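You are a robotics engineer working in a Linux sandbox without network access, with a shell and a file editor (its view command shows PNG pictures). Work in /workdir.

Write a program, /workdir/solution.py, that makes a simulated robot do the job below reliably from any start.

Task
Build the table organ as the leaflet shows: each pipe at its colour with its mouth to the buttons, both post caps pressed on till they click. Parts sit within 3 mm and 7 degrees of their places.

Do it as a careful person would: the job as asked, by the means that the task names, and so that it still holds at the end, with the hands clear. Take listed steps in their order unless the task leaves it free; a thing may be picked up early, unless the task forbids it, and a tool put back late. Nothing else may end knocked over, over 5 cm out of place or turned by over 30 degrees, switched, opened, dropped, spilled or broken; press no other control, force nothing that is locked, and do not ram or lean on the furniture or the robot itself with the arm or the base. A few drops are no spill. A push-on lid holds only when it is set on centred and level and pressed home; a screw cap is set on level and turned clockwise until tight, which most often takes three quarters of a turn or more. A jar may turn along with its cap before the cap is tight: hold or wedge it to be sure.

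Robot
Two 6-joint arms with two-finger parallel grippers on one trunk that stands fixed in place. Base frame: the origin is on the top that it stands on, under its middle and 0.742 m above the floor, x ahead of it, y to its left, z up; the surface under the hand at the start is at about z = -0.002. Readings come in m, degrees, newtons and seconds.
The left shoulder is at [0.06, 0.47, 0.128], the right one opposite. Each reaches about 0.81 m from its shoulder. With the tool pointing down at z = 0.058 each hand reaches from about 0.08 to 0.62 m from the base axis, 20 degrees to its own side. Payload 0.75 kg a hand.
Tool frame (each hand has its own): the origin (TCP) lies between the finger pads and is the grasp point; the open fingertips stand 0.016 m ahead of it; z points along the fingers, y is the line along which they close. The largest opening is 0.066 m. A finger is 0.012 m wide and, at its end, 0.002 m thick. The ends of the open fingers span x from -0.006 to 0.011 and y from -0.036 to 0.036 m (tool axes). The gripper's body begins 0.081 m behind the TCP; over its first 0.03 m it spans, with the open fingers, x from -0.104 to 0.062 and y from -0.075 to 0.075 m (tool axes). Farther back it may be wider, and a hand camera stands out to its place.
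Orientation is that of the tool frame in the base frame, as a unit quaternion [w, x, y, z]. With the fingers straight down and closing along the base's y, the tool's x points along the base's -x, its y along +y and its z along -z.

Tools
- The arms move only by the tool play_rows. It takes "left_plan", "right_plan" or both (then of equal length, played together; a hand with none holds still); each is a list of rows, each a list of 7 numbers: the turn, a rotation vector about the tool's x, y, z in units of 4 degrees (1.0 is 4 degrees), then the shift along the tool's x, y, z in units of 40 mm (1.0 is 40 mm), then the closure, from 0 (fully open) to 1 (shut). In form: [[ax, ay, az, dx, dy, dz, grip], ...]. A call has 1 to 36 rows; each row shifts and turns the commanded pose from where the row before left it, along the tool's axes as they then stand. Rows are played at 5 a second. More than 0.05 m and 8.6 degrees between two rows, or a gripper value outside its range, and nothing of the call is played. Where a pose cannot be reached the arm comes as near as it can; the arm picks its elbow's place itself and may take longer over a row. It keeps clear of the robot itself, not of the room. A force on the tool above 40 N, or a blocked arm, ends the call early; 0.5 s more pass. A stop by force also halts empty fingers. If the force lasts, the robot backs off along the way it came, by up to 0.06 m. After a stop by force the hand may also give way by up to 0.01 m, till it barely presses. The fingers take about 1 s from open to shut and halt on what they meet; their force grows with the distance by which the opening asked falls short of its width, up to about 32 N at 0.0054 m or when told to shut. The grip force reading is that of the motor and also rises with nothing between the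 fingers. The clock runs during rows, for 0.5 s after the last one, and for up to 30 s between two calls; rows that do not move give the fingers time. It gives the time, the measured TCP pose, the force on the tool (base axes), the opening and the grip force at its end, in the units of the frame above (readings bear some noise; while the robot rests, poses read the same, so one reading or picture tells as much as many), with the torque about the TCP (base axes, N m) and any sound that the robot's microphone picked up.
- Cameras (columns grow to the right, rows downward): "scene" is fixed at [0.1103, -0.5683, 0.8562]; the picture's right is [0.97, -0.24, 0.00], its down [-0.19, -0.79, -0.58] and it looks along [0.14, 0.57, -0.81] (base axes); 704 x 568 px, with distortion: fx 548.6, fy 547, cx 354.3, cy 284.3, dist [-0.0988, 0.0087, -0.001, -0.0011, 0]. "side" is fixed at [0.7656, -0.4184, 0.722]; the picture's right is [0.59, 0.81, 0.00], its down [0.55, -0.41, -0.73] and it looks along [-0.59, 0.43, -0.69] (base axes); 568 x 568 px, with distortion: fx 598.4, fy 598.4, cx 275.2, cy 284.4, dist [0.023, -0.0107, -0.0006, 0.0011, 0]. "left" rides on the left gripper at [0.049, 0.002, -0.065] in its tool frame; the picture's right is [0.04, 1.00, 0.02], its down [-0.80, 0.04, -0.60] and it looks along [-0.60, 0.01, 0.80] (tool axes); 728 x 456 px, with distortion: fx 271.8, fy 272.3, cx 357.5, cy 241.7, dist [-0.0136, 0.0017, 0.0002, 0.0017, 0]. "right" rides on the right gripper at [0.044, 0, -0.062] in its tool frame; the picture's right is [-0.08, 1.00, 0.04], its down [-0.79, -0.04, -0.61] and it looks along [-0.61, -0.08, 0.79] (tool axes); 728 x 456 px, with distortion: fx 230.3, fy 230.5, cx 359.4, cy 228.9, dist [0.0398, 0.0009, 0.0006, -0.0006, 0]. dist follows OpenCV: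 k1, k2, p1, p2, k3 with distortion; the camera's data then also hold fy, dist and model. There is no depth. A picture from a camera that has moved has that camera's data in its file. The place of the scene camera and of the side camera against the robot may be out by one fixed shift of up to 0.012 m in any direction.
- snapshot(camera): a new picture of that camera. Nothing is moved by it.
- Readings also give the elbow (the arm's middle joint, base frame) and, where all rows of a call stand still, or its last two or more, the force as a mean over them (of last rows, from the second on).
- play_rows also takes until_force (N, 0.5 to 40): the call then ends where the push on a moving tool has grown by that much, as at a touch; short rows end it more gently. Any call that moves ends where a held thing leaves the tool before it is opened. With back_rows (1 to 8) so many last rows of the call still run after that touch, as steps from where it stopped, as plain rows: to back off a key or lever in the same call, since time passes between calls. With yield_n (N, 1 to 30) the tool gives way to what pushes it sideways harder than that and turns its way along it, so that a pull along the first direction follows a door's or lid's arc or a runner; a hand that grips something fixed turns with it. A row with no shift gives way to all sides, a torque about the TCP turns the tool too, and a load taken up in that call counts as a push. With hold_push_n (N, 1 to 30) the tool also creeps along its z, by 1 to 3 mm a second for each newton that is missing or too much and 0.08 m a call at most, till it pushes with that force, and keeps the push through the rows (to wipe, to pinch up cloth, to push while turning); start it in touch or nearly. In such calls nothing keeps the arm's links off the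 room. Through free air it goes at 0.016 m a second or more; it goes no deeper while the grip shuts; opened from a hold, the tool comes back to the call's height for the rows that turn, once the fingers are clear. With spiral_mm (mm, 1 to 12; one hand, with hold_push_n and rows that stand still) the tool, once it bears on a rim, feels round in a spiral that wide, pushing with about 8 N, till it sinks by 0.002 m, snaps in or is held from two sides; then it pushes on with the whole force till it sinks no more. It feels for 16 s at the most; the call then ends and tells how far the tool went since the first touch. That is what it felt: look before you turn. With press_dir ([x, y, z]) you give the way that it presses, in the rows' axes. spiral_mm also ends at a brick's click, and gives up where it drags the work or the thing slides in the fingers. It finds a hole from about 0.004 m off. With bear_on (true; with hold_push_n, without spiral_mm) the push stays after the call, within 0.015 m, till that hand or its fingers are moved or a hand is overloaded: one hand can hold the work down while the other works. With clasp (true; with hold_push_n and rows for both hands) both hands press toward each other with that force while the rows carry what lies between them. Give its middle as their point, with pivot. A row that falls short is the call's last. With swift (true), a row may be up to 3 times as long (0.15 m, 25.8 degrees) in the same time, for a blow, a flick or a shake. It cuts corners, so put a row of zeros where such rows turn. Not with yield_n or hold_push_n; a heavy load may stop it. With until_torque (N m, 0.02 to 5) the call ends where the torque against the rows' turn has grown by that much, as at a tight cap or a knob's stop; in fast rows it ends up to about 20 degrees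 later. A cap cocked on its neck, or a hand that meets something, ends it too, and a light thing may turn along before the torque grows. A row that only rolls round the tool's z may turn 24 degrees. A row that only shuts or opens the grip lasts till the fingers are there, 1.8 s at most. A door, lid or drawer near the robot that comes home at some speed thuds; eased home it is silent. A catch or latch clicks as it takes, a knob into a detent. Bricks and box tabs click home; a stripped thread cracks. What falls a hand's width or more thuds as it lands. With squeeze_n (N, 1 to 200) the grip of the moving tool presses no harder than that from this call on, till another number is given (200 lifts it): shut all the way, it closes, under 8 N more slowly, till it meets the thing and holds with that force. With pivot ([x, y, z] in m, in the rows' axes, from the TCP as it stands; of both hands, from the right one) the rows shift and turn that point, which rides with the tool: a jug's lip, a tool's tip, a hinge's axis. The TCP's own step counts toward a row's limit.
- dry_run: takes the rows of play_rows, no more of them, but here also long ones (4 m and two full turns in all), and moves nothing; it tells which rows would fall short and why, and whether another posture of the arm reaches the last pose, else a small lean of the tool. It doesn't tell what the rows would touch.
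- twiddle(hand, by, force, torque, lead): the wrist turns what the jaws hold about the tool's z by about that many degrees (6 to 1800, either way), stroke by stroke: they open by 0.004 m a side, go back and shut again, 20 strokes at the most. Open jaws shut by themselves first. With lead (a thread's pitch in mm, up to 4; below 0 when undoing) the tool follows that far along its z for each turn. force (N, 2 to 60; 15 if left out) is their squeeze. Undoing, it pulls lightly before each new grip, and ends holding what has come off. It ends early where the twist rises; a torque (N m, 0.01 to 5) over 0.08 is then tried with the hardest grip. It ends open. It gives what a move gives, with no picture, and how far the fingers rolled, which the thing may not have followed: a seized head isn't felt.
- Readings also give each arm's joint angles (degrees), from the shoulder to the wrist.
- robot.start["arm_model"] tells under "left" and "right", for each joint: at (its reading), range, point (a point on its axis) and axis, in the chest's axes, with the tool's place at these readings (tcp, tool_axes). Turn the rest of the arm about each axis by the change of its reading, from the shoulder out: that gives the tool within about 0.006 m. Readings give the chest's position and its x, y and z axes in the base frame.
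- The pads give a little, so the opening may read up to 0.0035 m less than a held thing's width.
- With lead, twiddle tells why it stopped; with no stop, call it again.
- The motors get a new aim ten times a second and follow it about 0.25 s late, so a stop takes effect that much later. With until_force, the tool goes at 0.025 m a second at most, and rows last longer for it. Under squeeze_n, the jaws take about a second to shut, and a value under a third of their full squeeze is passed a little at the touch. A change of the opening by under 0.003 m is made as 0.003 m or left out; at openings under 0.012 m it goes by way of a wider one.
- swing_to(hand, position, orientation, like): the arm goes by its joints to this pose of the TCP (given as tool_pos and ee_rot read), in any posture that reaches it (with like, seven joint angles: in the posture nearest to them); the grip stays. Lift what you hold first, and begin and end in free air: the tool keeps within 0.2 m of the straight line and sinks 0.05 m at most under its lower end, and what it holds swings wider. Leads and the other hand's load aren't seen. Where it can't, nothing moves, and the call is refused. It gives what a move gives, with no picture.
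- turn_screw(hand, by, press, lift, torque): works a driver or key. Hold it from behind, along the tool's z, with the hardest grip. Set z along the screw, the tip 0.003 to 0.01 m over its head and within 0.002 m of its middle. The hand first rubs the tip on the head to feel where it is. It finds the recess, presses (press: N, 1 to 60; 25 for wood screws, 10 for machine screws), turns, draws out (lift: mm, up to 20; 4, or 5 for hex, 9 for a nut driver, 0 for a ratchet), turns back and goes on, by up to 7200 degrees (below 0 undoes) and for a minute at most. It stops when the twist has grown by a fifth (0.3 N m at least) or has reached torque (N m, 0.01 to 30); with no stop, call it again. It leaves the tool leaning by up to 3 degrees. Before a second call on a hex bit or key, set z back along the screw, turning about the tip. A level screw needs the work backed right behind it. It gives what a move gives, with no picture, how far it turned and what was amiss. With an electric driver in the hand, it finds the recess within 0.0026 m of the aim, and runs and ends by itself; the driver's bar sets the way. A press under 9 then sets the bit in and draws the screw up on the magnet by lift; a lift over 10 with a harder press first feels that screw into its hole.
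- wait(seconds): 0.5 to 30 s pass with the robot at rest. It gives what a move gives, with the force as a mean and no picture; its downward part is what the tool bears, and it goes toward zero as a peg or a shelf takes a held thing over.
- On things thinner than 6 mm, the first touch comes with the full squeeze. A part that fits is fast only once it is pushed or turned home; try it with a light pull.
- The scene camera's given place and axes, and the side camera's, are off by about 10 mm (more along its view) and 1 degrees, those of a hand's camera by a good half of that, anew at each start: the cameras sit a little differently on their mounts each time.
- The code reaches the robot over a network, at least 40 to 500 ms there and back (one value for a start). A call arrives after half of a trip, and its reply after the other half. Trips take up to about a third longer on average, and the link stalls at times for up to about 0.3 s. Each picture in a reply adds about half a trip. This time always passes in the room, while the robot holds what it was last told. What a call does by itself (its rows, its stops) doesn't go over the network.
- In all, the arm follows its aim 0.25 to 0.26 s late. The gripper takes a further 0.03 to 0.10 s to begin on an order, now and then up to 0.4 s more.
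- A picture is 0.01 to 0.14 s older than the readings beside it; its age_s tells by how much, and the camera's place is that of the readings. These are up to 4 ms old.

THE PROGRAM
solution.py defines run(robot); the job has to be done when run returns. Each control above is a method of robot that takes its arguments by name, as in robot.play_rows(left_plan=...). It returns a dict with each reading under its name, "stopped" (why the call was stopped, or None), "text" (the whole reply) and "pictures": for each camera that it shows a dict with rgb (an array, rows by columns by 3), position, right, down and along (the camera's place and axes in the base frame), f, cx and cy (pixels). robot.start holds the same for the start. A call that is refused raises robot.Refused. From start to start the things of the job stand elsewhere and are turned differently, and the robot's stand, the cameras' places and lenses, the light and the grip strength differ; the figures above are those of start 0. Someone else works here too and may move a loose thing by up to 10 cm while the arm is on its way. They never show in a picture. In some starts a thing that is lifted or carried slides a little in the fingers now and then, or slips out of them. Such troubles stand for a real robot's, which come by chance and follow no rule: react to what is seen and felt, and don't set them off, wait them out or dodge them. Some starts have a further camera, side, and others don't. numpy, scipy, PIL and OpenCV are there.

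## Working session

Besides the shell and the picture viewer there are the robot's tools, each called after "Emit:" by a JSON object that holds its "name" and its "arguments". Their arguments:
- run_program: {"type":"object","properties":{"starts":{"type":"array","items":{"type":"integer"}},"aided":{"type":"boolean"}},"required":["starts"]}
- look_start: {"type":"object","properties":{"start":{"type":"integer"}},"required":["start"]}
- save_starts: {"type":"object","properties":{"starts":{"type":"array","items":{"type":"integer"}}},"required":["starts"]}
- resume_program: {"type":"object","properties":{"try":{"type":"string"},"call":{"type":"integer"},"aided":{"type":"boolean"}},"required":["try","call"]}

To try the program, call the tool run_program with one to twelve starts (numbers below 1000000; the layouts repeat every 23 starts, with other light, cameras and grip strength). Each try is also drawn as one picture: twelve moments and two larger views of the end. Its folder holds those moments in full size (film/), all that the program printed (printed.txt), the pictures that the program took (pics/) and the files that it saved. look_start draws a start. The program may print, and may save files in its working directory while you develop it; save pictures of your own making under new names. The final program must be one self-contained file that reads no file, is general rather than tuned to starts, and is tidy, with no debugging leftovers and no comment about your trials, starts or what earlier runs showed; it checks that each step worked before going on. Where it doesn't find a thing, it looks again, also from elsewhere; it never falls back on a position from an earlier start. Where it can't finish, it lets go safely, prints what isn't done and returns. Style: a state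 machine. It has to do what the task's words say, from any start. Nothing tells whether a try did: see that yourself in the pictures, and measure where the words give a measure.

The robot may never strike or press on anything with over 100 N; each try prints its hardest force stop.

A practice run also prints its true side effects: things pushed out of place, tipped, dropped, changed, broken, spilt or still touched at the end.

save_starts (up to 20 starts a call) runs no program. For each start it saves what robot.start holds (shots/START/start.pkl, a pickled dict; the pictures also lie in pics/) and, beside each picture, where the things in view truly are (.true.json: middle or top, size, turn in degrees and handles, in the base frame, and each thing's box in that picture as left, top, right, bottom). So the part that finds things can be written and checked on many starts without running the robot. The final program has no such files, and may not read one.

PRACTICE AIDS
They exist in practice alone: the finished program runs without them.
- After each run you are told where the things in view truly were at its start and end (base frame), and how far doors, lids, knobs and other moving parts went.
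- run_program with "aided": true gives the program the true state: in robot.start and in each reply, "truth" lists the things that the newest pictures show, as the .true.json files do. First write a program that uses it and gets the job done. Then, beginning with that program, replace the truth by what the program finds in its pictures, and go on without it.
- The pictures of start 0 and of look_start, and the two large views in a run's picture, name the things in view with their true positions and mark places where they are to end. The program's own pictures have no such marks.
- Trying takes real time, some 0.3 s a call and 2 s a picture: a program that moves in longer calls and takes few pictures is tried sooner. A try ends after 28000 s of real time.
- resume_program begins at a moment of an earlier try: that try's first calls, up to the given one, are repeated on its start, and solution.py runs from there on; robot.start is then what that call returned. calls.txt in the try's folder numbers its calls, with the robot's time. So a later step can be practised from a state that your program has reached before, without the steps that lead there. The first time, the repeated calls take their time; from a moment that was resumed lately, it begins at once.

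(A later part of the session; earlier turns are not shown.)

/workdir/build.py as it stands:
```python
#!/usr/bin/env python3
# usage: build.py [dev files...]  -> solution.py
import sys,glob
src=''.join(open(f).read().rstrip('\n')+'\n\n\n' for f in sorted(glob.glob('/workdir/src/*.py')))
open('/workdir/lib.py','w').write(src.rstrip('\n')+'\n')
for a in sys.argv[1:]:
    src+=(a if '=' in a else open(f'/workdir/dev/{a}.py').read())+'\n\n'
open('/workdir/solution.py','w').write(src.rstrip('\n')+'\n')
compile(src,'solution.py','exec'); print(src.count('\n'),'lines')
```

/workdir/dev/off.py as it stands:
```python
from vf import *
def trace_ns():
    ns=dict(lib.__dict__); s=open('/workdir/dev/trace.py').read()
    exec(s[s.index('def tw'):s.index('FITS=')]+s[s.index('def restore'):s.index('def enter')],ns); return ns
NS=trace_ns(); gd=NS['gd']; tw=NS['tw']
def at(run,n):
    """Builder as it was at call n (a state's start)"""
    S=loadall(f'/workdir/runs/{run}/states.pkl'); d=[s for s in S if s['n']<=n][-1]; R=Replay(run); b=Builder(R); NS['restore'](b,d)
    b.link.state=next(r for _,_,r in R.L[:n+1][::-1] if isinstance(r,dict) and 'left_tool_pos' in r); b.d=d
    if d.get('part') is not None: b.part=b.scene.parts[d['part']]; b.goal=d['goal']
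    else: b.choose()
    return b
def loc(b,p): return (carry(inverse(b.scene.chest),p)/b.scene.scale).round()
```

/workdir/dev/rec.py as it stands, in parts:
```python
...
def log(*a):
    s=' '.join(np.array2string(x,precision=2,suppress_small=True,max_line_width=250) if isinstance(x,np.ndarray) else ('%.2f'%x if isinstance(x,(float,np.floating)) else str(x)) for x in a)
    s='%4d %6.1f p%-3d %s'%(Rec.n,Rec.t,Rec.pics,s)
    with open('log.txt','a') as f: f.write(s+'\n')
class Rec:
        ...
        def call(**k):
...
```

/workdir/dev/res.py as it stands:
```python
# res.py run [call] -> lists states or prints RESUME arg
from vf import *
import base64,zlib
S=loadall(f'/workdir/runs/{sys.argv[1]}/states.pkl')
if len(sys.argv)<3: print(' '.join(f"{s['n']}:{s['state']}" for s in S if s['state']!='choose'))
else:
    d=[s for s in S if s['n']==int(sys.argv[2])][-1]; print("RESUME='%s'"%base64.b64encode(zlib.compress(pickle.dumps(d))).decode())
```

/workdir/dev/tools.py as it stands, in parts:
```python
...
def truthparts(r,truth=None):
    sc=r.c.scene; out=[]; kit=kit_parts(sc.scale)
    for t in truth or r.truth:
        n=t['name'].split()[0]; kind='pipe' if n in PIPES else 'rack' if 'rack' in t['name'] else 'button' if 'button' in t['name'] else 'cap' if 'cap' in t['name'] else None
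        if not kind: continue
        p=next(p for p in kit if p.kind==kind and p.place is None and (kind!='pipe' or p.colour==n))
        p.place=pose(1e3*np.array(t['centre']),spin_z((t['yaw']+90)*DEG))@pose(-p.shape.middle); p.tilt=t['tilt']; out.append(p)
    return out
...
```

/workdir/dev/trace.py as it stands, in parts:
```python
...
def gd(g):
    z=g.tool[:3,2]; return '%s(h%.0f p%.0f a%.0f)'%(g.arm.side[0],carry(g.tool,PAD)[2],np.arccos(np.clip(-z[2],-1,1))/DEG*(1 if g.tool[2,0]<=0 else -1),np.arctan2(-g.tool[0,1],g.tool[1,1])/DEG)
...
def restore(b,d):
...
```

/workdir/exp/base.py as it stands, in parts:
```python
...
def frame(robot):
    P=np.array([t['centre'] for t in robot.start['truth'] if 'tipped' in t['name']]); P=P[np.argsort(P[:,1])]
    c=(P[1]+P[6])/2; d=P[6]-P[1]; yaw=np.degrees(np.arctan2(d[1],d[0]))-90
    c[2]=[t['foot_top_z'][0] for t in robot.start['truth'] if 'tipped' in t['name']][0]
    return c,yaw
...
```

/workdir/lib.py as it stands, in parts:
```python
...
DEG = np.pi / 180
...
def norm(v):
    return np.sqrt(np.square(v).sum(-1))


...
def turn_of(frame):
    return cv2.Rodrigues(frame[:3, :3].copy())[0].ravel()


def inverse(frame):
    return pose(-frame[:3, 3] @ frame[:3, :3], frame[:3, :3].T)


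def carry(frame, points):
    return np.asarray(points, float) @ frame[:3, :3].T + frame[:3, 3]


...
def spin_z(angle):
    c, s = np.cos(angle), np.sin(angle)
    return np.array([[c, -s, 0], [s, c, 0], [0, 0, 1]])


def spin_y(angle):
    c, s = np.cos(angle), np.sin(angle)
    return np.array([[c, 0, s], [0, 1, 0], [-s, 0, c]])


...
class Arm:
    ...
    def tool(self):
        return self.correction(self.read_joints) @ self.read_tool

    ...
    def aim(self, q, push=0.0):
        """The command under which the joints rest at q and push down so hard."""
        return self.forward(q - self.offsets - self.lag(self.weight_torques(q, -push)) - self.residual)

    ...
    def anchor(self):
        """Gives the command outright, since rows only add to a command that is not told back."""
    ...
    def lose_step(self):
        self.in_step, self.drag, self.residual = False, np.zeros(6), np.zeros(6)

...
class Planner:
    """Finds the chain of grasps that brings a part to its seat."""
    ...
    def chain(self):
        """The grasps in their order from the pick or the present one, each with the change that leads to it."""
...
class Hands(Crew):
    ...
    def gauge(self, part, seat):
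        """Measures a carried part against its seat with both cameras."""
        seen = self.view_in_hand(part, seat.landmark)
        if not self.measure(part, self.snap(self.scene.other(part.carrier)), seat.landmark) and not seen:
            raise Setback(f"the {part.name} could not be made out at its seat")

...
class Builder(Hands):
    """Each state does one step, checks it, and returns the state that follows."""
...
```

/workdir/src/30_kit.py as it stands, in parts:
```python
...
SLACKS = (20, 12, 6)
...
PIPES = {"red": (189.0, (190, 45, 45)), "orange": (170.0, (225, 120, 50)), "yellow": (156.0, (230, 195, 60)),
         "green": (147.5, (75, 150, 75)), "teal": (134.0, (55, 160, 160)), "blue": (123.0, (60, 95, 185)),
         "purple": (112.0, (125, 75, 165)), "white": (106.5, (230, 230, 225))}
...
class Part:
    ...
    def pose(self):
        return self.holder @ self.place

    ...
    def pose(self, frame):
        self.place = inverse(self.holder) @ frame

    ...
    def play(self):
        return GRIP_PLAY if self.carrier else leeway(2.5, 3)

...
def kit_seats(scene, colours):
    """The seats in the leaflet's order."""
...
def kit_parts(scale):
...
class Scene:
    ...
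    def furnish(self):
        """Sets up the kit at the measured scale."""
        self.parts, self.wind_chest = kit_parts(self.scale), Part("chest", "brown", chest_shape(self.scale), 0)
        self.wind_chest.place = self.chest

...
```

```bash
        for part in self.parts:
            if part.place is not None and part not in without:
                solids += list(carry(part.pose, part.shape.solids))
        return solids
''','''        return self.fixtures() + [solid for part in self.parts if part not in without for solid in part.solids]
''')
sub('70','''        """Takes a picture of these points from the best of the choices: (cost, direction, distance)."""''','''        """Pictures these points from the best of the choices (cost, direction, distance); gives one view or none."""''')
sub('70','''        if best is None:
            raise NoWay(f"the {arm.side} camera cannot be brought to see it")
        self.go(arm, best)
        arm.set_fingers(WIDEST)
        return self.snap(arm)
''','''        if best is not None:
            with suppress(NoWay):
                self.go(arm, best)
                arm.set_fingers(WIDEST)
                return [self.snap(arm)]
        return []
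''')
f='/workdir/dev/trace.py'
sub(f,"b.chest=Part('chest','chest',chest_shape(sc.scale),0); b.chest.place=sc.chest; sc.parts,b.seats=kit_parts(sc.scale),kit_seats(sc,d['order'])","sc.furnish(); b.seats=kit_seats(sc,d['order']); b.last_seen=sc.at(0,0,0)")
sub(f,"        if c is not None: p.carrier=b.arms[c]; p.pass_to(p.carrier)\n        if s is not None: p.seat=b.seats[s]; p.seat.part=p\n","""        if c is not None: p.carrier=b.arms[c]; p.pass_to(p.carrier); b.part=p
        if s is not None: p.seat=next(x for x in b.seats if x.name==s) if isinstance(s,str) else b.seats[s]; p.seat.part=p
    b.seat=next((x for x in b.seats if x.name==d['seat']),None) if 'seat' in d else next(x for x in b.seats if not x.part)
    if d.get('last') is not None: b.last_seen=d['last']
""")
sub(f,"ix(b.seats,p.seat),p.votes) for p in sc.parts],","p.seat and p.seat.name,p.votes) for p in sc.parts],seat=b.seat and b.seat.name,last=b.last_seen,part=ix(sc.parts,b.part),goal=b.goal,")
sub(f,"'carry_on','insert','recover','finish','press_cap','check','review','set_down','give_up'","'plan','hand_over','put_aside','lay_down','present','lower','press_home','release','recover','finish','review'")
sub(f,"log('chain',*map(gd,r))","log('chain',*[(c.__name__+' ' if c else '')+gd(g) for g,c in r])")
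sub(f,"lambda r,b,s,p,v,u:log('spot'","lambda r,b,s,p,v,u,*a:log('spot'")
put(f,'_meas','''
def _meas(r,b,s,p,v,lm=None):
    seat=p.seat or s.seat
    if lm and r: log('measure','own' if v.arm is p.carrier else v.arm.side[0],rel(seat,p.pose),'d',(rel(seat,p.holder@p.clues[v.arm][0])-rel(seat,p.pose))[:3],'doubt',norm(p.doubt(seat.lead)))
    elif not r: log('measure',v.arm.side,'FAILED')
''')
s=open(f).read(); s='\n'.join(l for l in s.split('\n') if not l.startswith(("wrap(Hands,'sink'","wrap(Arm,'shift'")))
s=s.replace("wrap(Arm,'press'","wrap(Hands,'seek_mouth',lambda r,b,s,p,e:log('mouth',r,b,p.votes),lambda s,p,e:p.votes.copy())\nwrap(Arm,'feel',lambda r,b,s:log('feel moved',(s.tool-b)[:3,3]),lambda s:s.tool)\nwrap(Arm,'press'")
s=s.replace("    b.work()","    if 'ORDER' in globals():\n        ch=b.choose\n        def choose(): b.seats.sort(key=lambda s:ORDER.index(s.kind[0]) if s.kind[0] in ORDER else 9); [setattr(s,'steps',999) for s in b.seats if s.kind[0] not in ORDER or s.name in globals().get('SKIP','')]; return ch()\n        b.choose=choose\n        if 'RESUME' in globals(): b.calibrate=choose\n    if 'PAT' in globals(): Builder.PATIENCE=PAT\n    b.work()")
open(f,'w').write(s)
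sub('/workdir/dev/rec.py',"            Rec.n+=1\n","            Rec.n+=1\n            if Rec.t>globals().get('TMAX',1e9): raise RuntimeError('time up')\n")
sub('/workdir/dev/vf.py',"shapes['chest chest']=","shapes['chest chest']=shapes['brown chest']=")
sub('/workdir/dev/off.py',"b.choose(); b.d=d;","b.d=d\n    if d.get('part') is not None: b.part=b.scene.parts[d['part']]; b.goal=d['goal']\n    else: b.choose()\n   ")
E
./py tmp/e3.py && python3 build.py rec trace && cat > tmp/t34.py <<'E'
from off import *
def show(b):
    t=time.time(); p=b.part
    if p.round and not p.carrier: p.pose=levelled(p.pose,b.scene.chest)
    P=Planner(b.scene,p,b.seat)
    try: c=P.chain(); print(p.name,*[(ch.__name__+' %.1f '%ch(c[i-1][0],g)[0] if ch else '')+gd(g) for i,(g,ch) in enumerate(c)],'t%.1f'%(time.time()-t))
    except Setback as e: print(e,time.time()-t)
if __name__=='__main__':
  for run,n in (('013_start9',235),('013_start6',382),('013_start6',371),('013_start6',289),('013_start3',318)): show(at(run,n))
E
./py tmp/t34.py; ./py tmp/t32.py | head -16
```

```text
2231 lines
brass cap l(h8 p-90 a180) resting 3.5 l(h8 p-45 a180) t0.5
yellow pipe r(h56 p65 a-180) meeting 1.2 l(h95 p-115 a180) meeting 1.4 r(h115 p65 a90) t0.5
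yellow pipe r(h56 p65 a180) meeting 2.2 l(h135 p65 a-90) t0.8
green pipe l(h126 p65 a-90) t0.4
no way was found to bring the brass cap to its seat 0.44608139991760254
[  55. -167.  -31.] 14 [102, 103] 0.6135134133945777 0.5721100663716814

[  60. -166.  -35.] 14 [102, 103, 110] 0.5840263400138516 0.6643657802795031
[  44. -174.  -20.] 14 [102, 103, 110] 0.646366646130616 0.0

[[104  69  26 173 135  61 255 252 159 145 108  43  76  50  19]
 [ 97  62  22 146 107  43 255 255 192 166 131  63  87  59  22]
 [ 91  55  16 145 106  43 255 255 200 211 184 118  91  60  18]
 [ 81  44  10 119  81  28 240 213 150 250 225 163  91  60  17]
 [ 75  40  14  95  58  17 147 109  48 160 124  61  79  50  14]]
{'dark': array([35., 32., 28.]), 'red': array([151.,  51.,  39.], dtype=float32), 'orange': array([175., 101.,  41.], dtype=float32), 'yellow': array([193., 162.,  53.], dtype=float32), 'green': array([ 74., 108.,  67.], dtype=float32), 'teal': array([ 54., 120., 118.], dtype=float32), 'blue': array([ 60.,  76., 118.], dtype=float32), 'purple': array([102.,  68., 108.], dtype=float32), 'white': array([216., 204., 182.], dtype=float32), 'chest': array([152., 100.,  52.], dtype=float32), 'mat': array([86., 54., 52.], dtype=float32), 'wood': array([190., 161., 126.], dtype=float32)}
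[[ 62  36  14  84  53  20  77  44  15  64  35  17  23   8   3]
 [ 81  53  14 127  92  37 106  71  24  79  43  10  55  29  13]
 [112  80  27 255 234 161 154 116  54 124  89  45  71  38  11]
 [116  84  31 230 196 119 160 121  55  94  56  15  76  39   9]
 [105  74  28 139 102  42 126  90  36  92  54  14  79  40  10]]
```

```bash
cd /workdir && cat > tmp/t20.py <<'E'
from off import *
for n in map(int,sys.argv[1:]):
    r=Run(f'011_start{n}'); sc=r.c.scene; sc.furnish(); seats=kit_seats(sc,list(PIPES)); sc.parts=truthparts(r); sc.surveyed=True; print(n,sc.chest[:3,3]); rng=np.random.default_rng(n)
    for s in (1,-1):
        p=kit_parts(sc.scale)[9]; p.place=pose(sc.at(-190,s*320,-35.4),spin_z(rng.uniform(0,7))@spin_y(np.pi/2)); sc.parts.append(p)
    for seat in seats:
        L=[p for p in sc.parts if not p.seat and p.kind==seat.kind and (p.kind!='pipe' or p.name==seat.name)]
        if not L: continue
        side=np.sign(carry(inverse(sc.chest),seat.frame[:3,3])[1]); p=min(L,key=lambda p:norm(p.middle-sc.at(-120,side*300,0))); t=time.time()
        for p.slack in SLACKS:
          P=Planner(sc,p,seat)
          try:
            c=P.chain()
            if len(c)>1 and p.round or p.slack<20 or len(c)>2 or time.time()-t>3: print('  ',seat.name,p.slack,loc(r.c,p.middle),*[(ch.__name__+' ' if ch else '')+gd(g) for g,ch in c],'t%.1f'%(time.time()-t))
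            break
          except Setback as e: print('  ',seat.name,p.slack,loc(r.c,p.middle),p.middle,e,time.time()-t)
        p.place=seat.frame; p.seat=seat
E
./py tmp/t20.py 2 9 15 19 & ./py tmp/t20.py 3 6 8 > tmp/o2; wait; cat tmp/o2; python3 build.py rec trace "ORDER='rcbp'; SKIP='button 2 button 3 button 6 button 7'; TMAX=1300; PAT=12"
```

```text
2 [372.41   2.19  45.33]
   purple pipe 20 [  44. -316.   11.] r(h73 p-30 a180) meeting l(h55 p-115 a90) meeting r(h92 p45 a90) t0.6
   button 7 20 [  10. -192.  -26.] [ 422. -176.   20.] no way was found to bring the white button to its seat 0.43363356590270996
   button 7 12 [  10. -192.  -26.] [ 422. -176.   20.] no way was found to bring the white button to its seat 0.8694732189178467
3 [412.06  -9.06  39.77]
6 [426.84  68.83  49.18]
   left cap 20 [-200.  314.  -35.] l(h8 p-105 a180) resting l(h8 p-45 a180) t0.5
   yellow pipe 20 [  37. -317.   32.] r(h115 p30 a-90) meeting l(h75 p140 a-90) meeting r(h115 p65 a90) t1.2
   white pipe 20 [  36. -207.    7.] r(h70 p-30 a90) meeting l(h53 p-115 a-0) meeting r(h87 p45 a90) t0.6
8 [415.36  92.9   47.41]
   left cap 20 [-197.  329.  -35.] l(h8 p-105 a180) resting l(h8 p-45 a180) t0.5
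   white pipe 20 [  36. -208.    9.] r(h69 p30 a-90) meeting l(h52 p-115 a-0) meeting r(h85 p45 a90) t0.7
2233 linesTraceback (most recent call last):
  File "/workdir/tmp/t20.py", line 13, in <module>
    c=P.chain()
  File "/workdir/lib.py", line 1676, in chain
    onward = min(endings.values()) + 7
             ~~~^^^^^^^^^^^^^^^^^^
ValueError: min() iterable argument is empty
```

Emit:
{"name": "run_program", "arguments": {"starts": [3,6,9,2,15,19], "aided": true}}

```text
start 3: the program ran to its end; ended at 782 s after 398 calls; force stops 0; side effects: organ key6 is still touched; picture: runs/016_start3/film.png
truly, at the start (base frame, m): pipe rack middle [0.256, -0.052, 0.01], turned 98.0 degrees; red tipped pipe middle [0.411, 0.294, 0.088], turned 0.0 degrees; organ button middle [0.317, 0.179, 0.016], turned -28.0 degrees; orange tipped pipe middle [0.406, 0.347, 0.08], turned 96.0 degrees; organ button middle [0.377, 0.2, 0.016], turned 41.0 degrees; yellow tipped pipe middle [0.416, 0.242, 0.073], turned 96.0 degrees; organ button middle [0.275, 0.241, 0.016], turned -133.0 degrees; green tipped pipe middle [0.473, -0.315, 0.069], turned -169.0 degrees; organ button middle [0.37, 0.363, 0.016], turned -87.0 degrees; teal tipped pipe middle [0.478, -0.367, 0.062], turned -169.0 degrees; organ button middle [0.38, -0.207, 0.016], turned 111.0 degrees; blue tipped pipe middle [0.468, -0.263, 0.057], turned -78.0 degrees; organ button middle [0.398, -0.286, 0.016], turned 85.0 degrees; purple tipped pipe middle [0.462, -0.21, 0.052], turned -87.0 degrees; organ button middle [0.368, -0.326, 0.016], turned 109.0 degrees; white tipped pipe middle [0.422, 0.19, 0.049], turned 3.0 degrees
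truly, at the end (base frame, m): pipe rack middle [0.411, -0.014, 0.098], turned 96.0 degrees; red tipped pipe middle [0.411, 0.294, 0.088], turned 0.0 degrees; organ button middle [0.335, 0.076, 0.044], turned 153.0 degrees; orange tipped pipe middle [0.406, 0.347, 0.08], turned 96.0 degrees; organ button middle [0.378, 0.2, 0.016], turned 41.0 degrees; yellow tipped pipe middle [0.417, 0.242, 0.073], turned 96.0 degrees; organ button middle [0.343, -0.007, 0.044], turned 77.0 degrees; green tipped pipe middle [0.473, -0.315, 0.069], turned -169.0 degrees; organ button middle [0.37, 0.363, 0.016], turned -87.0 degrees; teal tipped pipe middle [0.478, -0.367, 0.062], turned -169.0 degrees; organ button middle [0.381, -0.207, 0.016], turned 111.0 degrees; blue tipped pipe middle [0.468, -0.263, 0.057], turned -78.0 degrees; organ button middle [0.263, -0.342, 0.24], turned -179.0 degrees; purple tipped pipe middle [0.463, -0.21, 0.052], turned -87.0 degrees; organ button middle [0.368, -0.326, 0.016], turned 109.0 degrees; white tipped pipe middle [0.422, 0.19, 0.049], turned 3.0 degrees
Setback: the cap did not click
Setback: the cap did not click
Setback: the cap did not click
Setback: the white button has shifted in the fingers
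Setback: the white button has shifted in the fingers
Not done: right cap, button 3, button 2, button 5, button 6, button 7, button 8, green pipe, yellow pipe, orange pipe, red pipe, teal pipe, blue pipe, purple pipe, white pipe

start 6: the program ran to its end; ended at 896 s after 421 calls; force stops 0; side effects: organ key6 is still touched; picture: runs/016_start6/film.png
truly, at the start (base frame, m): pipe rack middle [0.277, 0.08, 0.017], turned 96.0 degrees; red tipped pipe middle [0.431, 0.381, 0.096], turned 95.0 degrees; organ button middle [0.406, 0.249, 0.023], turned -105.0 degrees; orange tipped pipe middle [0.441, 0.276, 0.087], turned -177.0 degrees; organ button middle [0.314, 0.305, 0.023], turned -159.0 degrees; yellow tipped pipe middle [0.489, -0.233, 0.08], turned 95.0 degrees; organ button middle [0.282, 0.327, 0.023], turned -177.0 degrees; green tipped pipe middle [0.427, 0.434, 0.076], turned 101.0 degrees; organ button middle [0.343, 0.455, 0.023], turned 149.0 degrees; teal tipped pipe middle [0.484, -0.18, 0.069], turned -177.0 degrees; organ button middle [0.416, -0.108, 0.023], turned -50.0 degrees; blue tipped pipe middle [0.436, 0.329, 0.064], turned 95.0 degrees; organ button middle [0.347, -0.209, 0.023], turned 179.0 degrees; purple tipped pipe middle [0.494, -0.286, 0.059], turned 101.0 degrees; organ button middle [0.402, -0.237, 0.023], turned 101.0 degrees; white tipped pipe middle [0.479, -0.127, 0.056], turned 95.0 degrees
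truly, at the end (base frame, m): pipe rack middle [0.428, 0.071, 0.105], turned 96.0 degrees; red tipped pipe middle [0.432, 0.381, 0.096], turned 95.0 degrees; organ button middle [0.406, 0.248, 0.023], turned -105.0 degrees; orange tipped pipe middle [0.442, 0.276, 0.087], turned -177.0 degrees; organ button middle [0.351, 0.161, 0.051], turned -40.0 degrees; yellow tipped pipe middle [0.489, -0.233, 0.08], turned 95.0 degrees; organ button middle [0.359, 0.078, 0.051], turned 32.0 degrees; green tipped pipe middle [0.427, 0.434, 0.076], turned 101.0 degrees; organ button middle [0.343, 0.455, 0.023], turned 149.0 degrees; teal tipped pipe middle [0.485, -0.18, 0.069], turned -177.0 degrees; organ button middle [0.416, -0.108, 0.023], turned -50.0 degrees; blue tipped pipe middle [0.437, 0.328, 0.064], turned 95.0 degrees; organ button middle [0.274, -0.34, 0.237], turned 70.0 degrees; purple tipped pipe middle [0.494, -0.286, 0.059], turned 101.0 degrees; organ button middle [0.402, -0.237, 0.023], turned 101.0 degrees; white tipped pipe middle [0.48, -0.128, 0.056], turned 95.0 degrees
Setback: the brass cap did not go in
Setback: the cap did not click
Setback: the cap did not click
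Setback: the cap did not click
Setback: the white button has shifted in the fingers
Setback: no way was found to bring the white button to its seat
Setback: no way was found to bring the white button to its seat
Not done: right cap, button 3, button 2, button 5, button 6, button 7, button 8, green pipe, yellow pipe, orange pipe, red pipe, teal pipe, blue pipe, purple pipe, white pipe

start 9: the program ran to its end; ended at 1301 s after 645 calls; force stops 0; side effects: organ pipe teal is still touched; picture: runs/016_start9/film.png
truly, at the start (base frame, m): pipe rack middle [0.228, 0.002, 0.014], turned 92.0 degrees; red tipped pipe middle [0.42, 0.188, 0.092], turned 90.0 degrees; organ button middle [0.37, 0.226, 0.02], turned -160.0 degrees; orange tipped pipe middle [0.422, -0.267, 0.083], turned 90.0 degrees; organ button middle [0.315, 0.24, 0.02], turned -78.0 degrees; yellow tipped pipe middle [0.42, 0.293, 0.076], turned -84.0 degrees; organ button middle [0.35, 0.323, 0.02], turned 85.0 degrees; green tipped pipe middle [0.42, 0.346, 0.072], turned 90.0 degrees; organ button middle [0.468, 0.418, 0.012], turned -68.0 degrees; teal tipped pipe middle [0.422, -0.319, 0.066], turned 174.0 degrees; organ button middle [0.368, -0.236, 0.02], turned -86.0 degrees; blue tipped pipe middle [0.422, -0.214, 0.061], turned 90.0 degrees; organ button middle [0.294, -0.269, 0.02], turned -165.0 degrees; purple tipped pipe middle [0.422, -0.372, 0.055], turned -6.0 degrees; organ button middle [0.339, -0.329, 0.02], turned -130.0 degrees; white tipped pipe middle [0.42, 0.241, 0.053], turned 6.0 degrees
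truly, at the end (base frame, m): pipe rack middle [0.387, -0.011, 0.102], turned 92.0 degrees; red tipped pipe middle [0.384, 0.086, 0.124], turned -88.0 degrees; organ button middle [0.371, 0.226, 0.02], turned -160.0 degrees; orange tipped pipe middle [0.385, 0.059, 0.115], turned -88.0 degrees; organ button middle [0.319, 0.002, 0.048], turned -17.0 degrees; yellow tipped pipe middle [0.385, 0.031, 0.108], turned -88.0 degrees; organ button middle [0.316, 0.085, 0.048], turned 88.0 degrees; green tipped pipe middle [0.387, 0.003, 0.104], turned -88.0 degrees; organ button middle [0.468, 0.418, 0.012], turned -68.0 degrees; teal tipped pipe middle [0.423, -0.32, 0.126], turned 175.0 degrees; organ button middle [0.368, -0.236, 0.02], turned -86.0 degrees; blue tipped pipe middle [0.422, -0.214, 0.061], turned 90.0 degrees; organ button middle [0.32, -0.026, 0.048], turned 70.0 degrees; purple tipped pipe middle [0.422, -0.372, 0.055], turned -6.0 degrees; organ button middle [0.322, -0.109, 0.048], turned 80.0 degrees; white tipped pipe middle [0.42, 0.24, 0.053], turned 6.0 degrees
Setback: the cap did not click
Setback: the cap did not click
Setback: the cap did not click
Setback: the white button has shifted in the fingers
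.robot.snapshot(camera=camera)["pictures"][camera]
           ~~~~~~~~~~~~~~~~~~~^^^^^^^^^^^^^^^
  File "solution.py", line 2140, in call
    if Rec.t>globals().get('TMAX',1e9): raise RuntimeError('time up')
                                        ^^^^^^^^^^^^^^^^^^^^^^^^^^^^^
RuntimeError: time up

start 2: the program ran to its end; ended at 1302 s after 644 calls; force stops 0; side effects: organ pipe blue is still touched; picture: runs/016_start2/film.png
truly, at the start (base frame, m): pipe rack middle [0.222, -0.031, 0.014], turned 103.0 degrees; red tipped pipe middle [0.467, -0.234, 0.093], turned 103.0 degrees; organ button middle [0.281, 0.217, 0.02], turned -175.0 degrees; orange tipped pipe middle [0.325, 0.364, 0.084], turned 17.0 degrees; organ button middle [0.247, 0.236, 0.02], turned -141.0 degrees; yellow tipped pipe middle [0.337, 0.312, 0.077], turned 10.0 degrees; organ button middle [0.235, 0.288, 0.02], turned -70.0 degrees; green tipped pipe middle [0.362, 0.21, 0.073], turned 109.0 degrees; organ button middle [0.223, 0.339, 0.02], turned -77.0 degrees; teal tipped pipe middle [0.455, -0.183, 0.067], turned -72.0 degrees; organ button middle [0.422, -0.176, 0.02], turned 15.0 degrees; blue tipped pipe middle [0.492, -0.337, 0.061], turned -173.0 degrees; organ button middle [0.405, -0.224, 0.02], turned -154.0 degrees; purple tipped pipe middle [0.48, -0.285, 0.056], turned 14.0 degrees; organ button middle [0.429, -0.278, 0.02], turned 155.0 degrees; white tipped pipe middle [0.35, 0.261, 0.053], turned -73.0 degrees
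truly, at the end (base frame, m): pipe rack middle [0.38, 0.004, 0.103], turned 104.0 degrees; red tipped pipe middle [0.356, 0.098, 0.125], turned -76.0 degrees; organ button middle [0.281, 0.217, 0.02], turned -175.0 degrees; orange tipped pipe middle [0.363, 0.071, 0.116], turned -76.0 degrees; organ button middle [0.291, 0.082, 0.048], turned 39.0 degrees; yellow tipped pipe middle [0.37, 0.044, 0.109], turned -76.0 degrees; organ button middle [0.311, 0.001, 0.048], turned 170.0 degrees; green tipped pipe middle [0.377, 0.017, 0.105], turned -76.0 degrees; organ button middle [0.223, 0.339, 0.02], turned -77.0 degrees; teal tipped pipe middle [0.383, -0.01, 0.098], turned -76.0 degrees; organ button middle [0.422, -0.176, 0.02], turned 15.0 degrees; blue tipped pipe middle [0.492, -0.337, 0.061], turned -171.0 degrees; organ button middle [0.405, -0.224, 0.02], turned -154.0 degrees; purple tipped pipe middle [0.48, -0.286, 0.056], turned 14.0 degrees; organ button middle [0.338, -0.107, 0.048], turned 155.0 degrees; white tipped pipe middle [0.35, 0.261, 0.053], turned -73.0 degrees
Setback: the cap did not click
Setback: the cap did not click
Setback: the cap did not click
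ttr(self.robot, control)(**arguments)
                 ~~~~~~~~~~~~~~~~~~~~~~~~~~~~^^^^^^^^^^^^^
  File "solution.py", line 2140, in call
    if Rec.t>globals().get('TMAX',1e9): raise RuntimeError('time up')
                                        ^^^^^^^^^^^^^^^^^^^^^^^^^^^^^
RuntimeError: time up

start 15: the program ran to its end; ended at 639 s after 289 calls; force stops 0; side effects: organ finial2 is still touched; picture: runs/016_start15/film.png
truly, at the start (base frame, m): pipe rack middle [0.252, -0.045, 0.011], turned 86.0 degrees; red tipped pipe middle [0.421, -0.303, 0.087], turned 1.0 degrees; organ button middle [0.369, 0.169, 0.017], turned 57.0 degrees; orange tipped pipe middle [0.415, -0.405, 0.078], turned 86.0 degrees; organ button middle [0.42, 0.214, 0.017], turned -42.0 degrees; yellow tipped pipe middle [0.451, 0.137, 0.072], turned 86.0 degrees; organ button middle [0.356, 0.246, 0.017], turned -94.0 degrees; green tipped pipe middle [0.458, 0.239, 0.068], turned 86.0 degrees; organ button middle [0.318, 0.322, 0.017], turned 37.0 degrees; teal tipped pipe middle [0.418, -0.354, 0.061], turned -2.0 degrees; organ button middle [0.349, -0.245, 0.017], turned 81.0 degrees; blue tipped pipe middle [0.454, 0.188, 0.056], turned 86.0 degrees; organ button middle [0.384, -0.286, 0.017], turned -145.0 degrees; purple tipped pipe middle [0.461, 0.29, 0.051], turned 179.0 degrees; organ button middle [0.36, -0.368, 0.017], turned 23.0 degrees; white tipped pipe middle [0.425, -0.252, 0.049], turned 2.0 degrees
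truly, at the end (base frame, m): pipe rack middle [0.403, -0.057, 0.096], turned 87.0 degrees; red tipped pipe middle [0.421, -0.303, 0.087], turned 1.0 degrees; organ button middle [0.369, 0.169, 0.017], turned 57.0 degrees; orange tipped pipe middle [0.415, -0.405, 0.078], turned 86.0 degrees; organ button middle [0.42, 0.214, 0.017], turned -42.0 degrees; yellow tipped pipe middle [0.451, 0.137, 0.072], turned 86.0 degrees; organ button middle [0.356, 0.246, 0.017], turned -94.0 degrees; green tipped pipe middle [0.458, 0.24, 0.068], turned 86.0 degrees; organ button middle [0.318, 0.322, 0.017], turned 37.0 degrees; teal tipped pipe middle [0.418, -0.354, 0.061], turned -2.0 degrees; organ button middle [0.349, -0.245, 0.017], turned 81.0 degrees; blue tipped pipe middle [0.454, 0.188, 0.056], turned 86.0 degrees; organ button middle [0.384, -0.286, 0.017], turned -145.0 degrees; purple tipped pipe middle [0.461, 0.291, 0.051], turned 179.0 degrees; organ button middle [0.36, -0.368, 0.017], turned 23.0 degrees; white tipped pipe middle [0.425, -0.252, 0.049], turned 2.0 degrees
Setback: the cap did not click
Setback: the cap did not click
Setback: the cap did not click
Not done: right cap, button 4, button 3, button 2, button 1, button 5, button 6, button 7, button 8, green pipe, yellow pipe, orange pipe, red pipe, teal pipe, blue pipe, purple pipe, white pipe

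start 19: the program ran to its end; ended at 432 s after 229 calls; force stops 0; side effects: organ finial1 is still touched; picture: runs/016_start19/film.png
truly, at the start (base frame, m): pipe rack middle [0.275, 0.018, 0.01], turned 83.0 degrees; red tipped pipe middle [0.445, -0.216, 0.087], turned 84.0 degrees; organ button middle [0.44, 0.194, 0.016], turned -29.0 degrees; orange tipped pipe middle [0.435, -0.321, 0.079], turned -90.0 degrees; organ button middle [0.413, 0.235, 0.016], turned -150.0 degrees; yellow tipped pipe middle [0.43, -0.373, 0.072], turned -90.0 degrees; organ button middle [0.344, 0.283, 0.016], turned 96.0 degrees; green tipped pipe middle [0.49, 0.233, 0.068], turned -9.0 degrees; organ button middle [0.407, 0.424, 0.008], turned -144.0 degrees; teal tipped pipe middle [0.501, 0.337, 0.061], turned 84.0 degrees; organ button middle [0.341, -0.206, 0.016], turned 76.0 degrees; blue tipped pipe middle [0.44, -0.269, 0.056], turned 88.0 degrees; organ button middle [0.383, -0.265, 0.016], turned -122.0 degrees; purple tipped pipe middle [0.485, 0.181, 0.051], turned 84.0 degrees; organ button middle [0.364, -0.316, 0.016], turned -50.0 degrees; white tipped pipe middle [0.496, 0.285, 0.048], turned 84.0 degrees
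truly, at the end (base frame, m): pipe rack middle [0.432, -0.016, 0.097], turned 85.0 degrees; red tipped pipe middle [0.445, -0.216, 0.087], turned 84.0 degrees; organ button middle [0.44, 0.194, 0.016], turned -29.0 degrees; orange tipped pipe middle [0.435, -0.321, 0.079], turned -90.0 degrees; organ button middle [0.413, 0.235, 0.016], turned -150.0 degrees; yellow tipped pipe middle [0.43, -0.373, 0.072], turned -90.0 degrees; organ button middle [0.344, 0.283, 0.016], turned 96.0 degrees; green tipped pipe middle [0.49, 0.233, 0.068], turned -9.0 degrees; organ button middle [0.407, 0.424, 0.008], turned -144.0 degrees; teal tipped pipe middle [0.501, 0.337, 0.061], turned 84.0 degrees; organ button middle [0.341, -0.206, 0.016], turned 76.0 degrees; blue tipped pipe middle [0.44, -0.269, 0.056], turned 88.0 degrees; organ button middle [0.383, -0.265, 0.016], turned -122.0 degrees; purple tipped pipe middle [0.485, 0.181, 0.051], turned 84.0 degrees; organ button middle [0.364, -0.316, 0.016], turned -50.0 degrees; white tipped pipe middle [0.496, 0.285, 0.048], turned 84.0 degrees
Setback: the cap did not click
Setback: the cap did not click
Setback: the cap did not click
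Not done: left cap, right cap, button 4, button 3, button 2, button 1, button 5, button 6, button 7, button 8, green pipe, yellow pipe, orange pipe, red pipe, teal pipe, blue pipe, purple pipe, white pipe
```

```bash
cd /workdir; for s in 3 6 9 2 15 19; do echo "== $s"; grep -E "STATE (press_home|release .* cap)|press [0-9]|heard|STOPPED.*force" runs/016_start$s/log.txt | sed -E 's/^ *([0-9]+) +[0-9.]+ p[0-9]+ +/\1 /; s/  +/ /g; s/ cpu.*//; s/moved //; s/STATE //' | tr '\n' ';' | sed 's/;[0-9]* press \([0-9]\)/ \1/g' | tr ';' '\n'; done; ./lg 016_start19 140 190 "travel|sight|line|STOPPED"
```

```text
== 3
172 press_home left cap 14 [ 0. -0.21 -0.11] 0 22 [-0. 0.23 0.12] 0 30 [ 0.2 -0.1 -0.13] 0
176 TEXT play_rows heard: snap 36 [-0.06 -0.09 -1.22] 1
176 release left cap
207 press_home right cap 14 [0. 0. 0.] 1 22 [-0.01 -0.05 -0.13] 1 30 [-0.01 0.12 0.02] 1 36 [ 0.02 -0.03 -0.05] 1
230 press_home right cap 14 [-0.22 -0.1 -0.01] 1 22 [-0.1 0.01 0.01] 1 30 [-0.1 0.02 0.22] 1 36 [-0.01 -0.1 -0.1 ] 1
255 press_home right cap 14 [-0.1 0.01 -0.1 ] 1 22 [-0. 0. -0.] 1 30 [ 0. 0.01 -0.1 ] 1 36 [0. 0. 0.] 1
== 6
234 press_home left cap 14 [-0.01 -0.19 -0.1 ] 0 22 [ 0. -0. 0.] 0
237 TEXT play_rows heard: snap 30 [-0.57 -0.06 -1.34] 1
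237 release left cap
267 press_home right cap 14 [-0.09 -0.02 -0.01] 1 22 [0.1 0. 0.1] 1 30 [ 0.1 -0. -0.1] 1 36 [0. 0.08 0.09] 1
290 press_home right cap 14 [ 0. -0. -0.13] 1 22 [0. 0. 0.] 1 30 [-0.09 -0.12 -0.01] 1 36 [-0.1 -0.1 0.03] 1
313 press_home right cap 14 [-0.1 -0.1 -0.21] 1 22 [ 0.02 -0.03 -0. ] 1 30 [ 0.08 0.11 -0.04] 1 36 [ 0.1 -0. -0. ] 1
== 9
187 press_home left cap 14 [-0.09 -0.11 0. ] 0 22 [-0.05 0.4 0.1 ] 0 30 [-0.14 0.19 -0.2 ] 0 36 [-0.1 -0.11 -0.1 ] 0
210 press_home left cap 14 [-0.01 0.1 -0. ] 0 22 [ 0.18 -0.03 -0.06] 0 30 [0.11 0.01 0.1 ] 0 36 [ 0. 0. -0.] 0
233 press_home left cap 14 [ 0.13 -0.15 -0.08] 0 22 [-0.05 0.3 -0.1 ] 0 30 [0.09 0.1 0. ] 0 36 [-0.1 -0.11 -0.3 ] 0
288 press_home right cap 14 [-0. 0. -0.] 0 22 [-0.09 -0.3 -0.1 ] 0 30 [-0. 0.2 0. ] 0
292 TEXT play_rows heard: snap 36 [-0.4 -0.2 -1.31] 1
292 release right cap
== 2
170 press_home left cap 14 [ 0. 0. -0.] 0 22 [-0.1 -0.1 0. ] 0 30 [-0. -0.1 0. ] 0 36 [-0. -0.2 0. ] 0
193 press_home left cap 14 [-0.1 0.2 -0.1] 0 22 [-0.2 0.2 -0. ] 0 30 [-0.09 0.3 -0.1 ] 0 36 [-0. -0.1 0. ] 0
216 press_home left cap 14 [0. 0. 0.] 0 22 [ 0. 0.1 -0. ] 0 30 [-0. -0.1 0. ] 0 36 [-0.1 0.1 -0.1] 0
273 press_home right cap 14 [-0.01 0.09 -0.01] 0 22 [ 0.11 -0.1 -0.08] 0
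276 TEXT play_rows heard: snap 30 [-0.39 -0.34 -1.08] 1
276 release right cap
== 15
189 press_home left cap 14 [ 0.01 0. -0.09] 0 22 [-0.21 0.12 0.01] 0 30 [-0.07 -0.31 -0.09] 0
193 TEXT play_rows heard: snap 36 [ 0.13 -0.11 -1.38] 1
193 release left cap
233 press_home right cap 14 [ 0.01 0. -0.2 ] 1 22 [ 0. -0.11 -0.01] 1 30 [-0.11 -0. 0.1 ] 1 36 [ 0.11 -0.1 -0.12] 1
256 press_home right cap 14 [-0.1 -0.1 -0.1] 1 22 [-0.01 -0.01 -0.01] 1 30 [ 0.11 0. -0.11] 1 36 [0.19 0.09 0.08] 1
279 press_home right cap 14 [0.21 0.5 0.1 ] 1 22 [ 0.01 0.01 -0.21] 1 30 [ 0.3 0.49 -0.11] 1 36 [ 0.1 -0.11 0.1 ] 1
== 19
173 press_home left cap 14 [ 0. 0.11 -0.4 ] 0 22 [ 0.21 -0.19 -0. ] 0 30 [ 0.29 -0.3 -0. ] 0 36 [-0.19 0.31 0.2 ] 0
196 press_home left cap 14 [ 0.4 -0.18 1.9 ] 0 22 [-0.2 -0.01 -0.6 ] 0 30 [ 0.1 -0.08 -0.31] 0 36 [ 0.3 -0.51 -1.3 ] 0
219 press_home left cap 14 [-0.31 0.29 -0.1 ] 0 22 [-0.1 0.11 0.1 ] 0 30 [-0.01 -0.03 -0.29] 0 36 [ 0.01 0.01 -0.39] 0
140 p43 measure own [-0.2 -0.5 -18.6 -0.3 -0.1 0.0] d [0.0 0.0 0.0] doubt 0.47
141 p44 measure l [0.0 -0.4 -18.3 -0.1 0.0 0.2] d [0.1 0.1 -0.0] doubt 0.23
141 p44 STATE release rack cpu 32
145 p46 measure l [0.2 -0.0 -18.8 0.1 0.1 0.0] d [0.0 0.0 -0.0] doubt 1.05
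145 p46 measure r [0.1 -0.2 -18.8 0.1 0.0 0.1] d [-0.2 -0.0 -0.3] doubt 0.22
145 p46 STATE pick left cap cpu 33
145 p46 chain l(h8 p0 a-60)
149 p47 confirm True [0.0 1.1 3.9] [3.1 1.6 -0.0] [-241.1 293.8 -51.8]
152 p47 grip l 16.00
153 p47 STATE plan left cap cpu 33
154 p48 chain l(h9 p0 a-60)
154 p48 STATE present left cap cpu 34
159 p49 measure own [2.6 2.5 24.1 -0.0 -0.4 -29.8] d [0.0 0.0 -0.0] doubt 0.64
163 p50 measure r [2.2 3.2 22.6 0.1 0.3 -29.8] d [-0.7 -0.4 0.3] doubt 0.40
163 p50 STATE lower left cap cpu 34
165 p51 measure own [0.3 0.0 9.7 0.0 0.8 -30.1] d [0.0 -0.0 0.0] doubt 0.60
166 p52 measure r [0.1 0.3 9.0 0.1 0.9 -30.1] d [-0.4 -0.3 0.2] doubt 0.34
170 p52 TEXT play_rows the left tool went since the first touch: [-0.0011, -0.0004, 0.0002]
171 p52 feel moved [-1.2 -0.4 -8.4]
172 p53 measure own [-0.2 -0.2 -8.5 -0.2 0.3 -29.6] d [0.0 -0.0 0.0] doubt 0.64
173 p54 measure r [-0.2 -0.2 -9.3 0.0 -0.9 -29.9] d [-0.2 -0.4 -0.0] doubt 0.33
173 p54 STATE press_home left cap cpu 35
174 p54 press 14 moved [0. 0.1 -0.4] 0
175 p54 press 22 moved [0.2 -0.1 -0.] 0
176 p54 press 30 moved [0.2 -0.3 -0.] 0
177 p54 press 36 moved [-0.1 0.3 0.2] 0
177 p54 SETBACK press_home the cap did not click
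177 p54 STATE recover left cap cpu 35
179 p54 STATE plan left cap cpu 35
180 p55 chain l(h9 p2 a-59)
180 p55 STATE present left cap cpu 35
183 p56 measure own [2.6 1.7 23.7 -2.2 1.1 30.0] d [0.0 0.0 0.1] doubt 0.66
186 p57 measure r [2.8 1.7 23.1 -1.3 0.5 30.0] d [0.1 0.1 -0.1] doubt 0.40
186 p57 STATE lower left cap cpu 36
188 p58 measure own [0.0 0.2 10.9 -1.2 1.1 30.1] d [-0.0 -0.0 0.0] doubt 0.64
189 p59 measure r [-0.0 0.2 11.3 -1.4 1.3 30.1] d [-0. -0.0 -0.0] doubt 0.35
```

```bash
cd /workdir && cat > dev/d5.py <<'E'
def main(robot):
    import base64,zlib
    b=Builder(robot); d=pickle.loads(zlib.decompress(base64.b64decode(RESUME))); restore(b,d); b.goal=d['goal']
    part,seat=b.part,b.seat; arm=part.carrier; t0=arm.tool
    def now(tag): log('NOW',tag,(arm.tool-t0)[:3,3],turn_of(arm.tool@inverse(t0))/DEG,b.link.state[arm.side+'_force'],b.link.state[arm.side+'_moment'],b.link.state[arm.side+'_gripper_force'],b.link.clicks)
    q=arm.joints; now('start')
    for f in (10,20,28,36):
        arm.play([arm.aim(q,f)]*5); now(str(f)); log((arm.command-arm.read_tool)[:3,3])
    b.gauge(part,seat)
    arm.play([arm.aim(q,f) for f in (25,12,0,0,0)]); now('0')
    for f in (15,22,30,30):
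        if b.link.clicks: break
        b.link.call('play_rows',**{arm.side+'_plan':[[0,0,0,0,0,0,1]]*20},hold_push_n=f,press_dir=(-arm.tool[2,:3]).tolist()); now('hold %d'%f); arm.lose_step(); arm.anchor(); now('anchored')
    for f in (40,45,50,55,60):
        if b.link.clicks: break
        arm.play([arm.aim(q,f*s) for s in (.5,.75,1,1,1,1)]); now(str(f))
    b.gauge(part,seat)
E
python3 build.py rec trace d5 "$(./py dev/res.py 016_start3 207)"
```

```text
2252 lines
```

Emit:
{"name": "resume_program", "arguments": {"try": "016_start3", "call": 207}}

```text
start 3: the program ran to its end; ended at 420 s after 25 calls; force stops 2, the hardest at 40 N; side effects: organ rack is still touched; organ finial2 is still touched; picture: runs/017_start3/film.png
truly, at the start (base frame, m): pipe rack middle [0.256, -0.052, 0.01], turned 98.0 degrees; red tipped pipe middle [0.411, 0.294, 0.088], turned 0.0 degrees; organ button middle [0.317, 0.179, 0.016], turned -28.0 degrees; orange tipped pipe middle [0.406, 0.347, 0.08], turned 96.0 degrees; organ button middle [0.377, 0.2, 0.016], turned 41.0 degrees; yellow tipped pipe middle [0.416, 0.242, 0.073], turned 96.0 degrees; organ button middle [0.275, 0.241, 0.016], turned -133.0 degrees; green tipped pipe middle [0.473, -0.315, 0.069], turned -169.0 degrees; organ button middle [0.37, 0.363, 0.016], turned -87.0 degrees; teal tipped pipe middle [0.478, -0.367, 0.062], turned -169.0 degrees; organ button middle [0.38, -0.207, 0.016], turned 111.0 degrees; blue tipped pipe middle [0.468, -0.263, 0.057], turned -78.0 degrees; organ button middle [0.398, -0.286, 0.016], turned 85.0 degrees; purple tipped pipe middle [0.462, -0.21, 0.052], turned -87.0 degrees; organ button middle [0.368, -0.326, 0.016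], turned 109.0 degrees; white tipped pipe middle [0.422, 0.19, 0.049], turned 3.0 degrees
truly, at the end (base frame, m): pipe rack middle [0.413, -0.012, 0.098], turned 96.0 degrees; red tipped pipe middle [0.411, 0.295, 0.088], turned 0.0 degrees; organ button middle [0.317, 0.179, 0.016], turned -28.0 degrees; orange tipped pipe middle [0.406, 0.347, 0.08], turned 96.0 degrees; organ button middle [0.378, 0.201, 0.016], turned 41.0 degrees; yellow tipped pipe middle [0.417, 0.242, 0.073], turned 96.0 degrees; organ button middle [0.275, 0.242, 0.016], turned -133.0 degrees; green tipped pipe middle [0.473, -0.314, 0.069], turned -169.0 degrees; organ button middle [0.37, 0.364, 0.016], turned -87.0 degrees; teal tipped pipe middle [0.479, -0.367, 0.062], turned -169.0 degrees; organ button middle [0.381, -0.207, 0.016], turned 111.0 degrees; blue tipped pipe middle [0.468, -0.262, 0.057], turned -78.0 degrees; organ button middle [0.399, -0.285, 0.016], turned 85.0 degrees; purple tipped pipe middle [0.463, -0.21, 0.052], turned -87.0 degrees; organ button middle [0.369, -0.325, 0.016], turned 109.0 degrees; white tipped pipe middle [0.422, 0.19, 0.049], turned 3.0 degrees
```

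```bash
cd /workdir && ./lg 017_start3 0 999 "travel|sight"
```

```text
3 p2 NOW start [0. 0. 0.] [0. 0. 0.] [-0.2, -1.7, 0.0] [-0.04, -0.11, 0.0] 29.1 0
4 p2 NOW 10 [-0.1 -0.0 -0.0] [-0.0 -0. 0.1] [1.4, 1.3, 4.1] [0.11, 0.0, 0.0] 29.2 0
4 p2 [0.9 -0.1 3.8]
5 p2 NOW 20 [-0.1 -0.0 -0.1] [-0.0 0.1 -0.0] [1.5, 0.7, 7.9] [0.19, -0.01, 0.0] 29.0 0
5 p2 [-0.6 -1.9 -3.8]
6 p2 NOW 28 [-0.2 -0.0 -0.1] [0. -0.1 0.1] [0.5, -0.2, 11.1] [0.05, -0.04, -0.0] 29.5 0
6 p2 [-1.8 -3.4 -10.0]
7 p2 NOW 36 [-0.2 -0.0 -0.2] [-0.1 -0.0 0.0] [0.5, 1.1, 14.7] [0.26, 0.01, 0.1] 28.9 0
7 p2 [-3.2 -4.9 -16.0]
8 p3 measure own [0.0 0.6 -8.5 0.1 1.4 -89.6] d [-0.0 0.0 -0.0] doubt 1.37
9 p4 measure l [0.2 0.1 -8.3 0.1 1.5 -89.6] d [-0.8 0.3 0.4] doubt 0.49
10 p4 NOW 0 [-0.0 -0.0 0.] [-0.0 0.0 -0.0] [0.3, -1.0, 0.1] [-0.08, -0.05, -0.0] 28.7 0
11 p4 NOW hold 15 [0.2 0.3 -0.3] [1.2 -0.9 0.7] [-9.1, -10.2, 16.1] [-0.13, 0.14, 0.0] 29.2 0
12 p4 NOW anchored [0.2 0.3 -0.2] [1.3 -0.8 0.6] [-1.1, -1.2, 1.3] [-0.08, -0.07, 0.0] 29.4 0
13 p4 NOW hold 22 [2.2 1.7 -0.6] [3.4 -2.2 1.2] [-12.3, -13.8, 21.7] [-0.16, 0.29, 0.0] 29.0 0
14 p4 NOW anchored [2.3 1.7 -0.4] [3.5 -2.0 1.2] [-1.4, -0.8, 0.9] [-0.08, -0.05, 0.0] 29.3 0
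15 p4 STOPPED play_rows stopped in row 12 (right hand): the force on the tool passed its limit at 40 N (the readings are from after the stop); the commanded pose is now t
15 p4 TEXT play_rows stops so far: 1, the hardest at 40 N | stopped in row 12 (right hand): the force on the tool passed its limit at 40 N (the readings are from after th
15 p4 NOW hold 30 [5.7 3.3 -0.5] [6.4 -3.8 1.9] [1.5, -0.2, 2.1] [-0.1, 0.05, -0.0] 28.7 0
16 p4 TEXT swing_to stops so far: 1, the hardest at 40 N
16 p4 NOW anchored [5.7 3.3 -0.3] [6.5 -3.9 1.9] [-1.0, -0.8, 0.3] [-0.08, -0.09, -0.0] 28.7 0
17 p4 STOPPED play_rows stopped in row 14 (right hand): the force on the tool passed its limit at 40 N (the readings are from after the stop); the commanded pose is now t
17 p4 TEXT play_rows stops so far: 2, the hardest at 40 N | stopped in row 14 (right hand): the force on the tool passed its limit at 40 N (the readings are from after th
17 p4 NOW hold 30 [9.7 5.2 -0.7] [9.9 -5.8 2.6] [1.0, -1.0, 2.0] [-0.12, 0.04, -0.0] 28.7 0
18 p4 TEXT swing_to stops so far: 2, the hardest at 40 N
18 p4 NOW anchored [9.6 5.2 -0.5] [9.9 -5.8 2.6] [-1.8, -1.1, 0.5] [-0.08, -0.06, -0.0] 29.1 0
19 p4 TEXT play_rows stops so far: 2, the hardest at 40 N
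19 p4 NOW 40 [2.2 2.1 -0.1] [0.4 -0.3 -0.8] [6.2, 7.4, 13.7] [0.44, 0.07, -0.0] 28.7 0
20 p4 TEXT play_rows stops so far: 2, the hardest at 40 N
20 p4 NOW 45 [2.1 2.1 -0.2] [0.2 -0.1 -0.8] [3.4, 4.5, 17.4] [0.34, -0.07, -0.2] 29.2 0
21 p4 TEXT play_rows stops so far: 2, the hardest at 40 N
21 p4 NOW 50 [2.1 2.1 -0.2] [0.3 -0.3 -0.6] [6.1, 4.8, 18.4] [0.36, -0.06, -0.2] 29.2 0
22 p4 TEXT play_rows stops so far: 2, the hardest at 40 N
22 p4 NOW 55 [2.0 2.0 -0.2] [0.1 -0.2 -0.6] [5.4, 6.0, 22.0] [0.44, 0.02, -0.0] 28.8 0
23 p4 TEXT play_rows stops so far: 2, the hardest at 40 N
23 p4 NOW 60 [2. 1.9 -0.2] [0.1 -0.2 -0.6] [5.8, 4.4, 24.3] [0.39, -0.01, -0.1] 29.0 0
24 p5 measure own [-0.6 1.8 -8.4 -0.6 2.7 89.7] d [-0.1 0.0 -0.0] doubt 1.43
25 p6 measure l [-0.4 -0.4 -8.1 -0.3 5.6 89.8] d [0.0 -0.2 -0.0] doubt 0.51
25 p6 cpu 0.94
```

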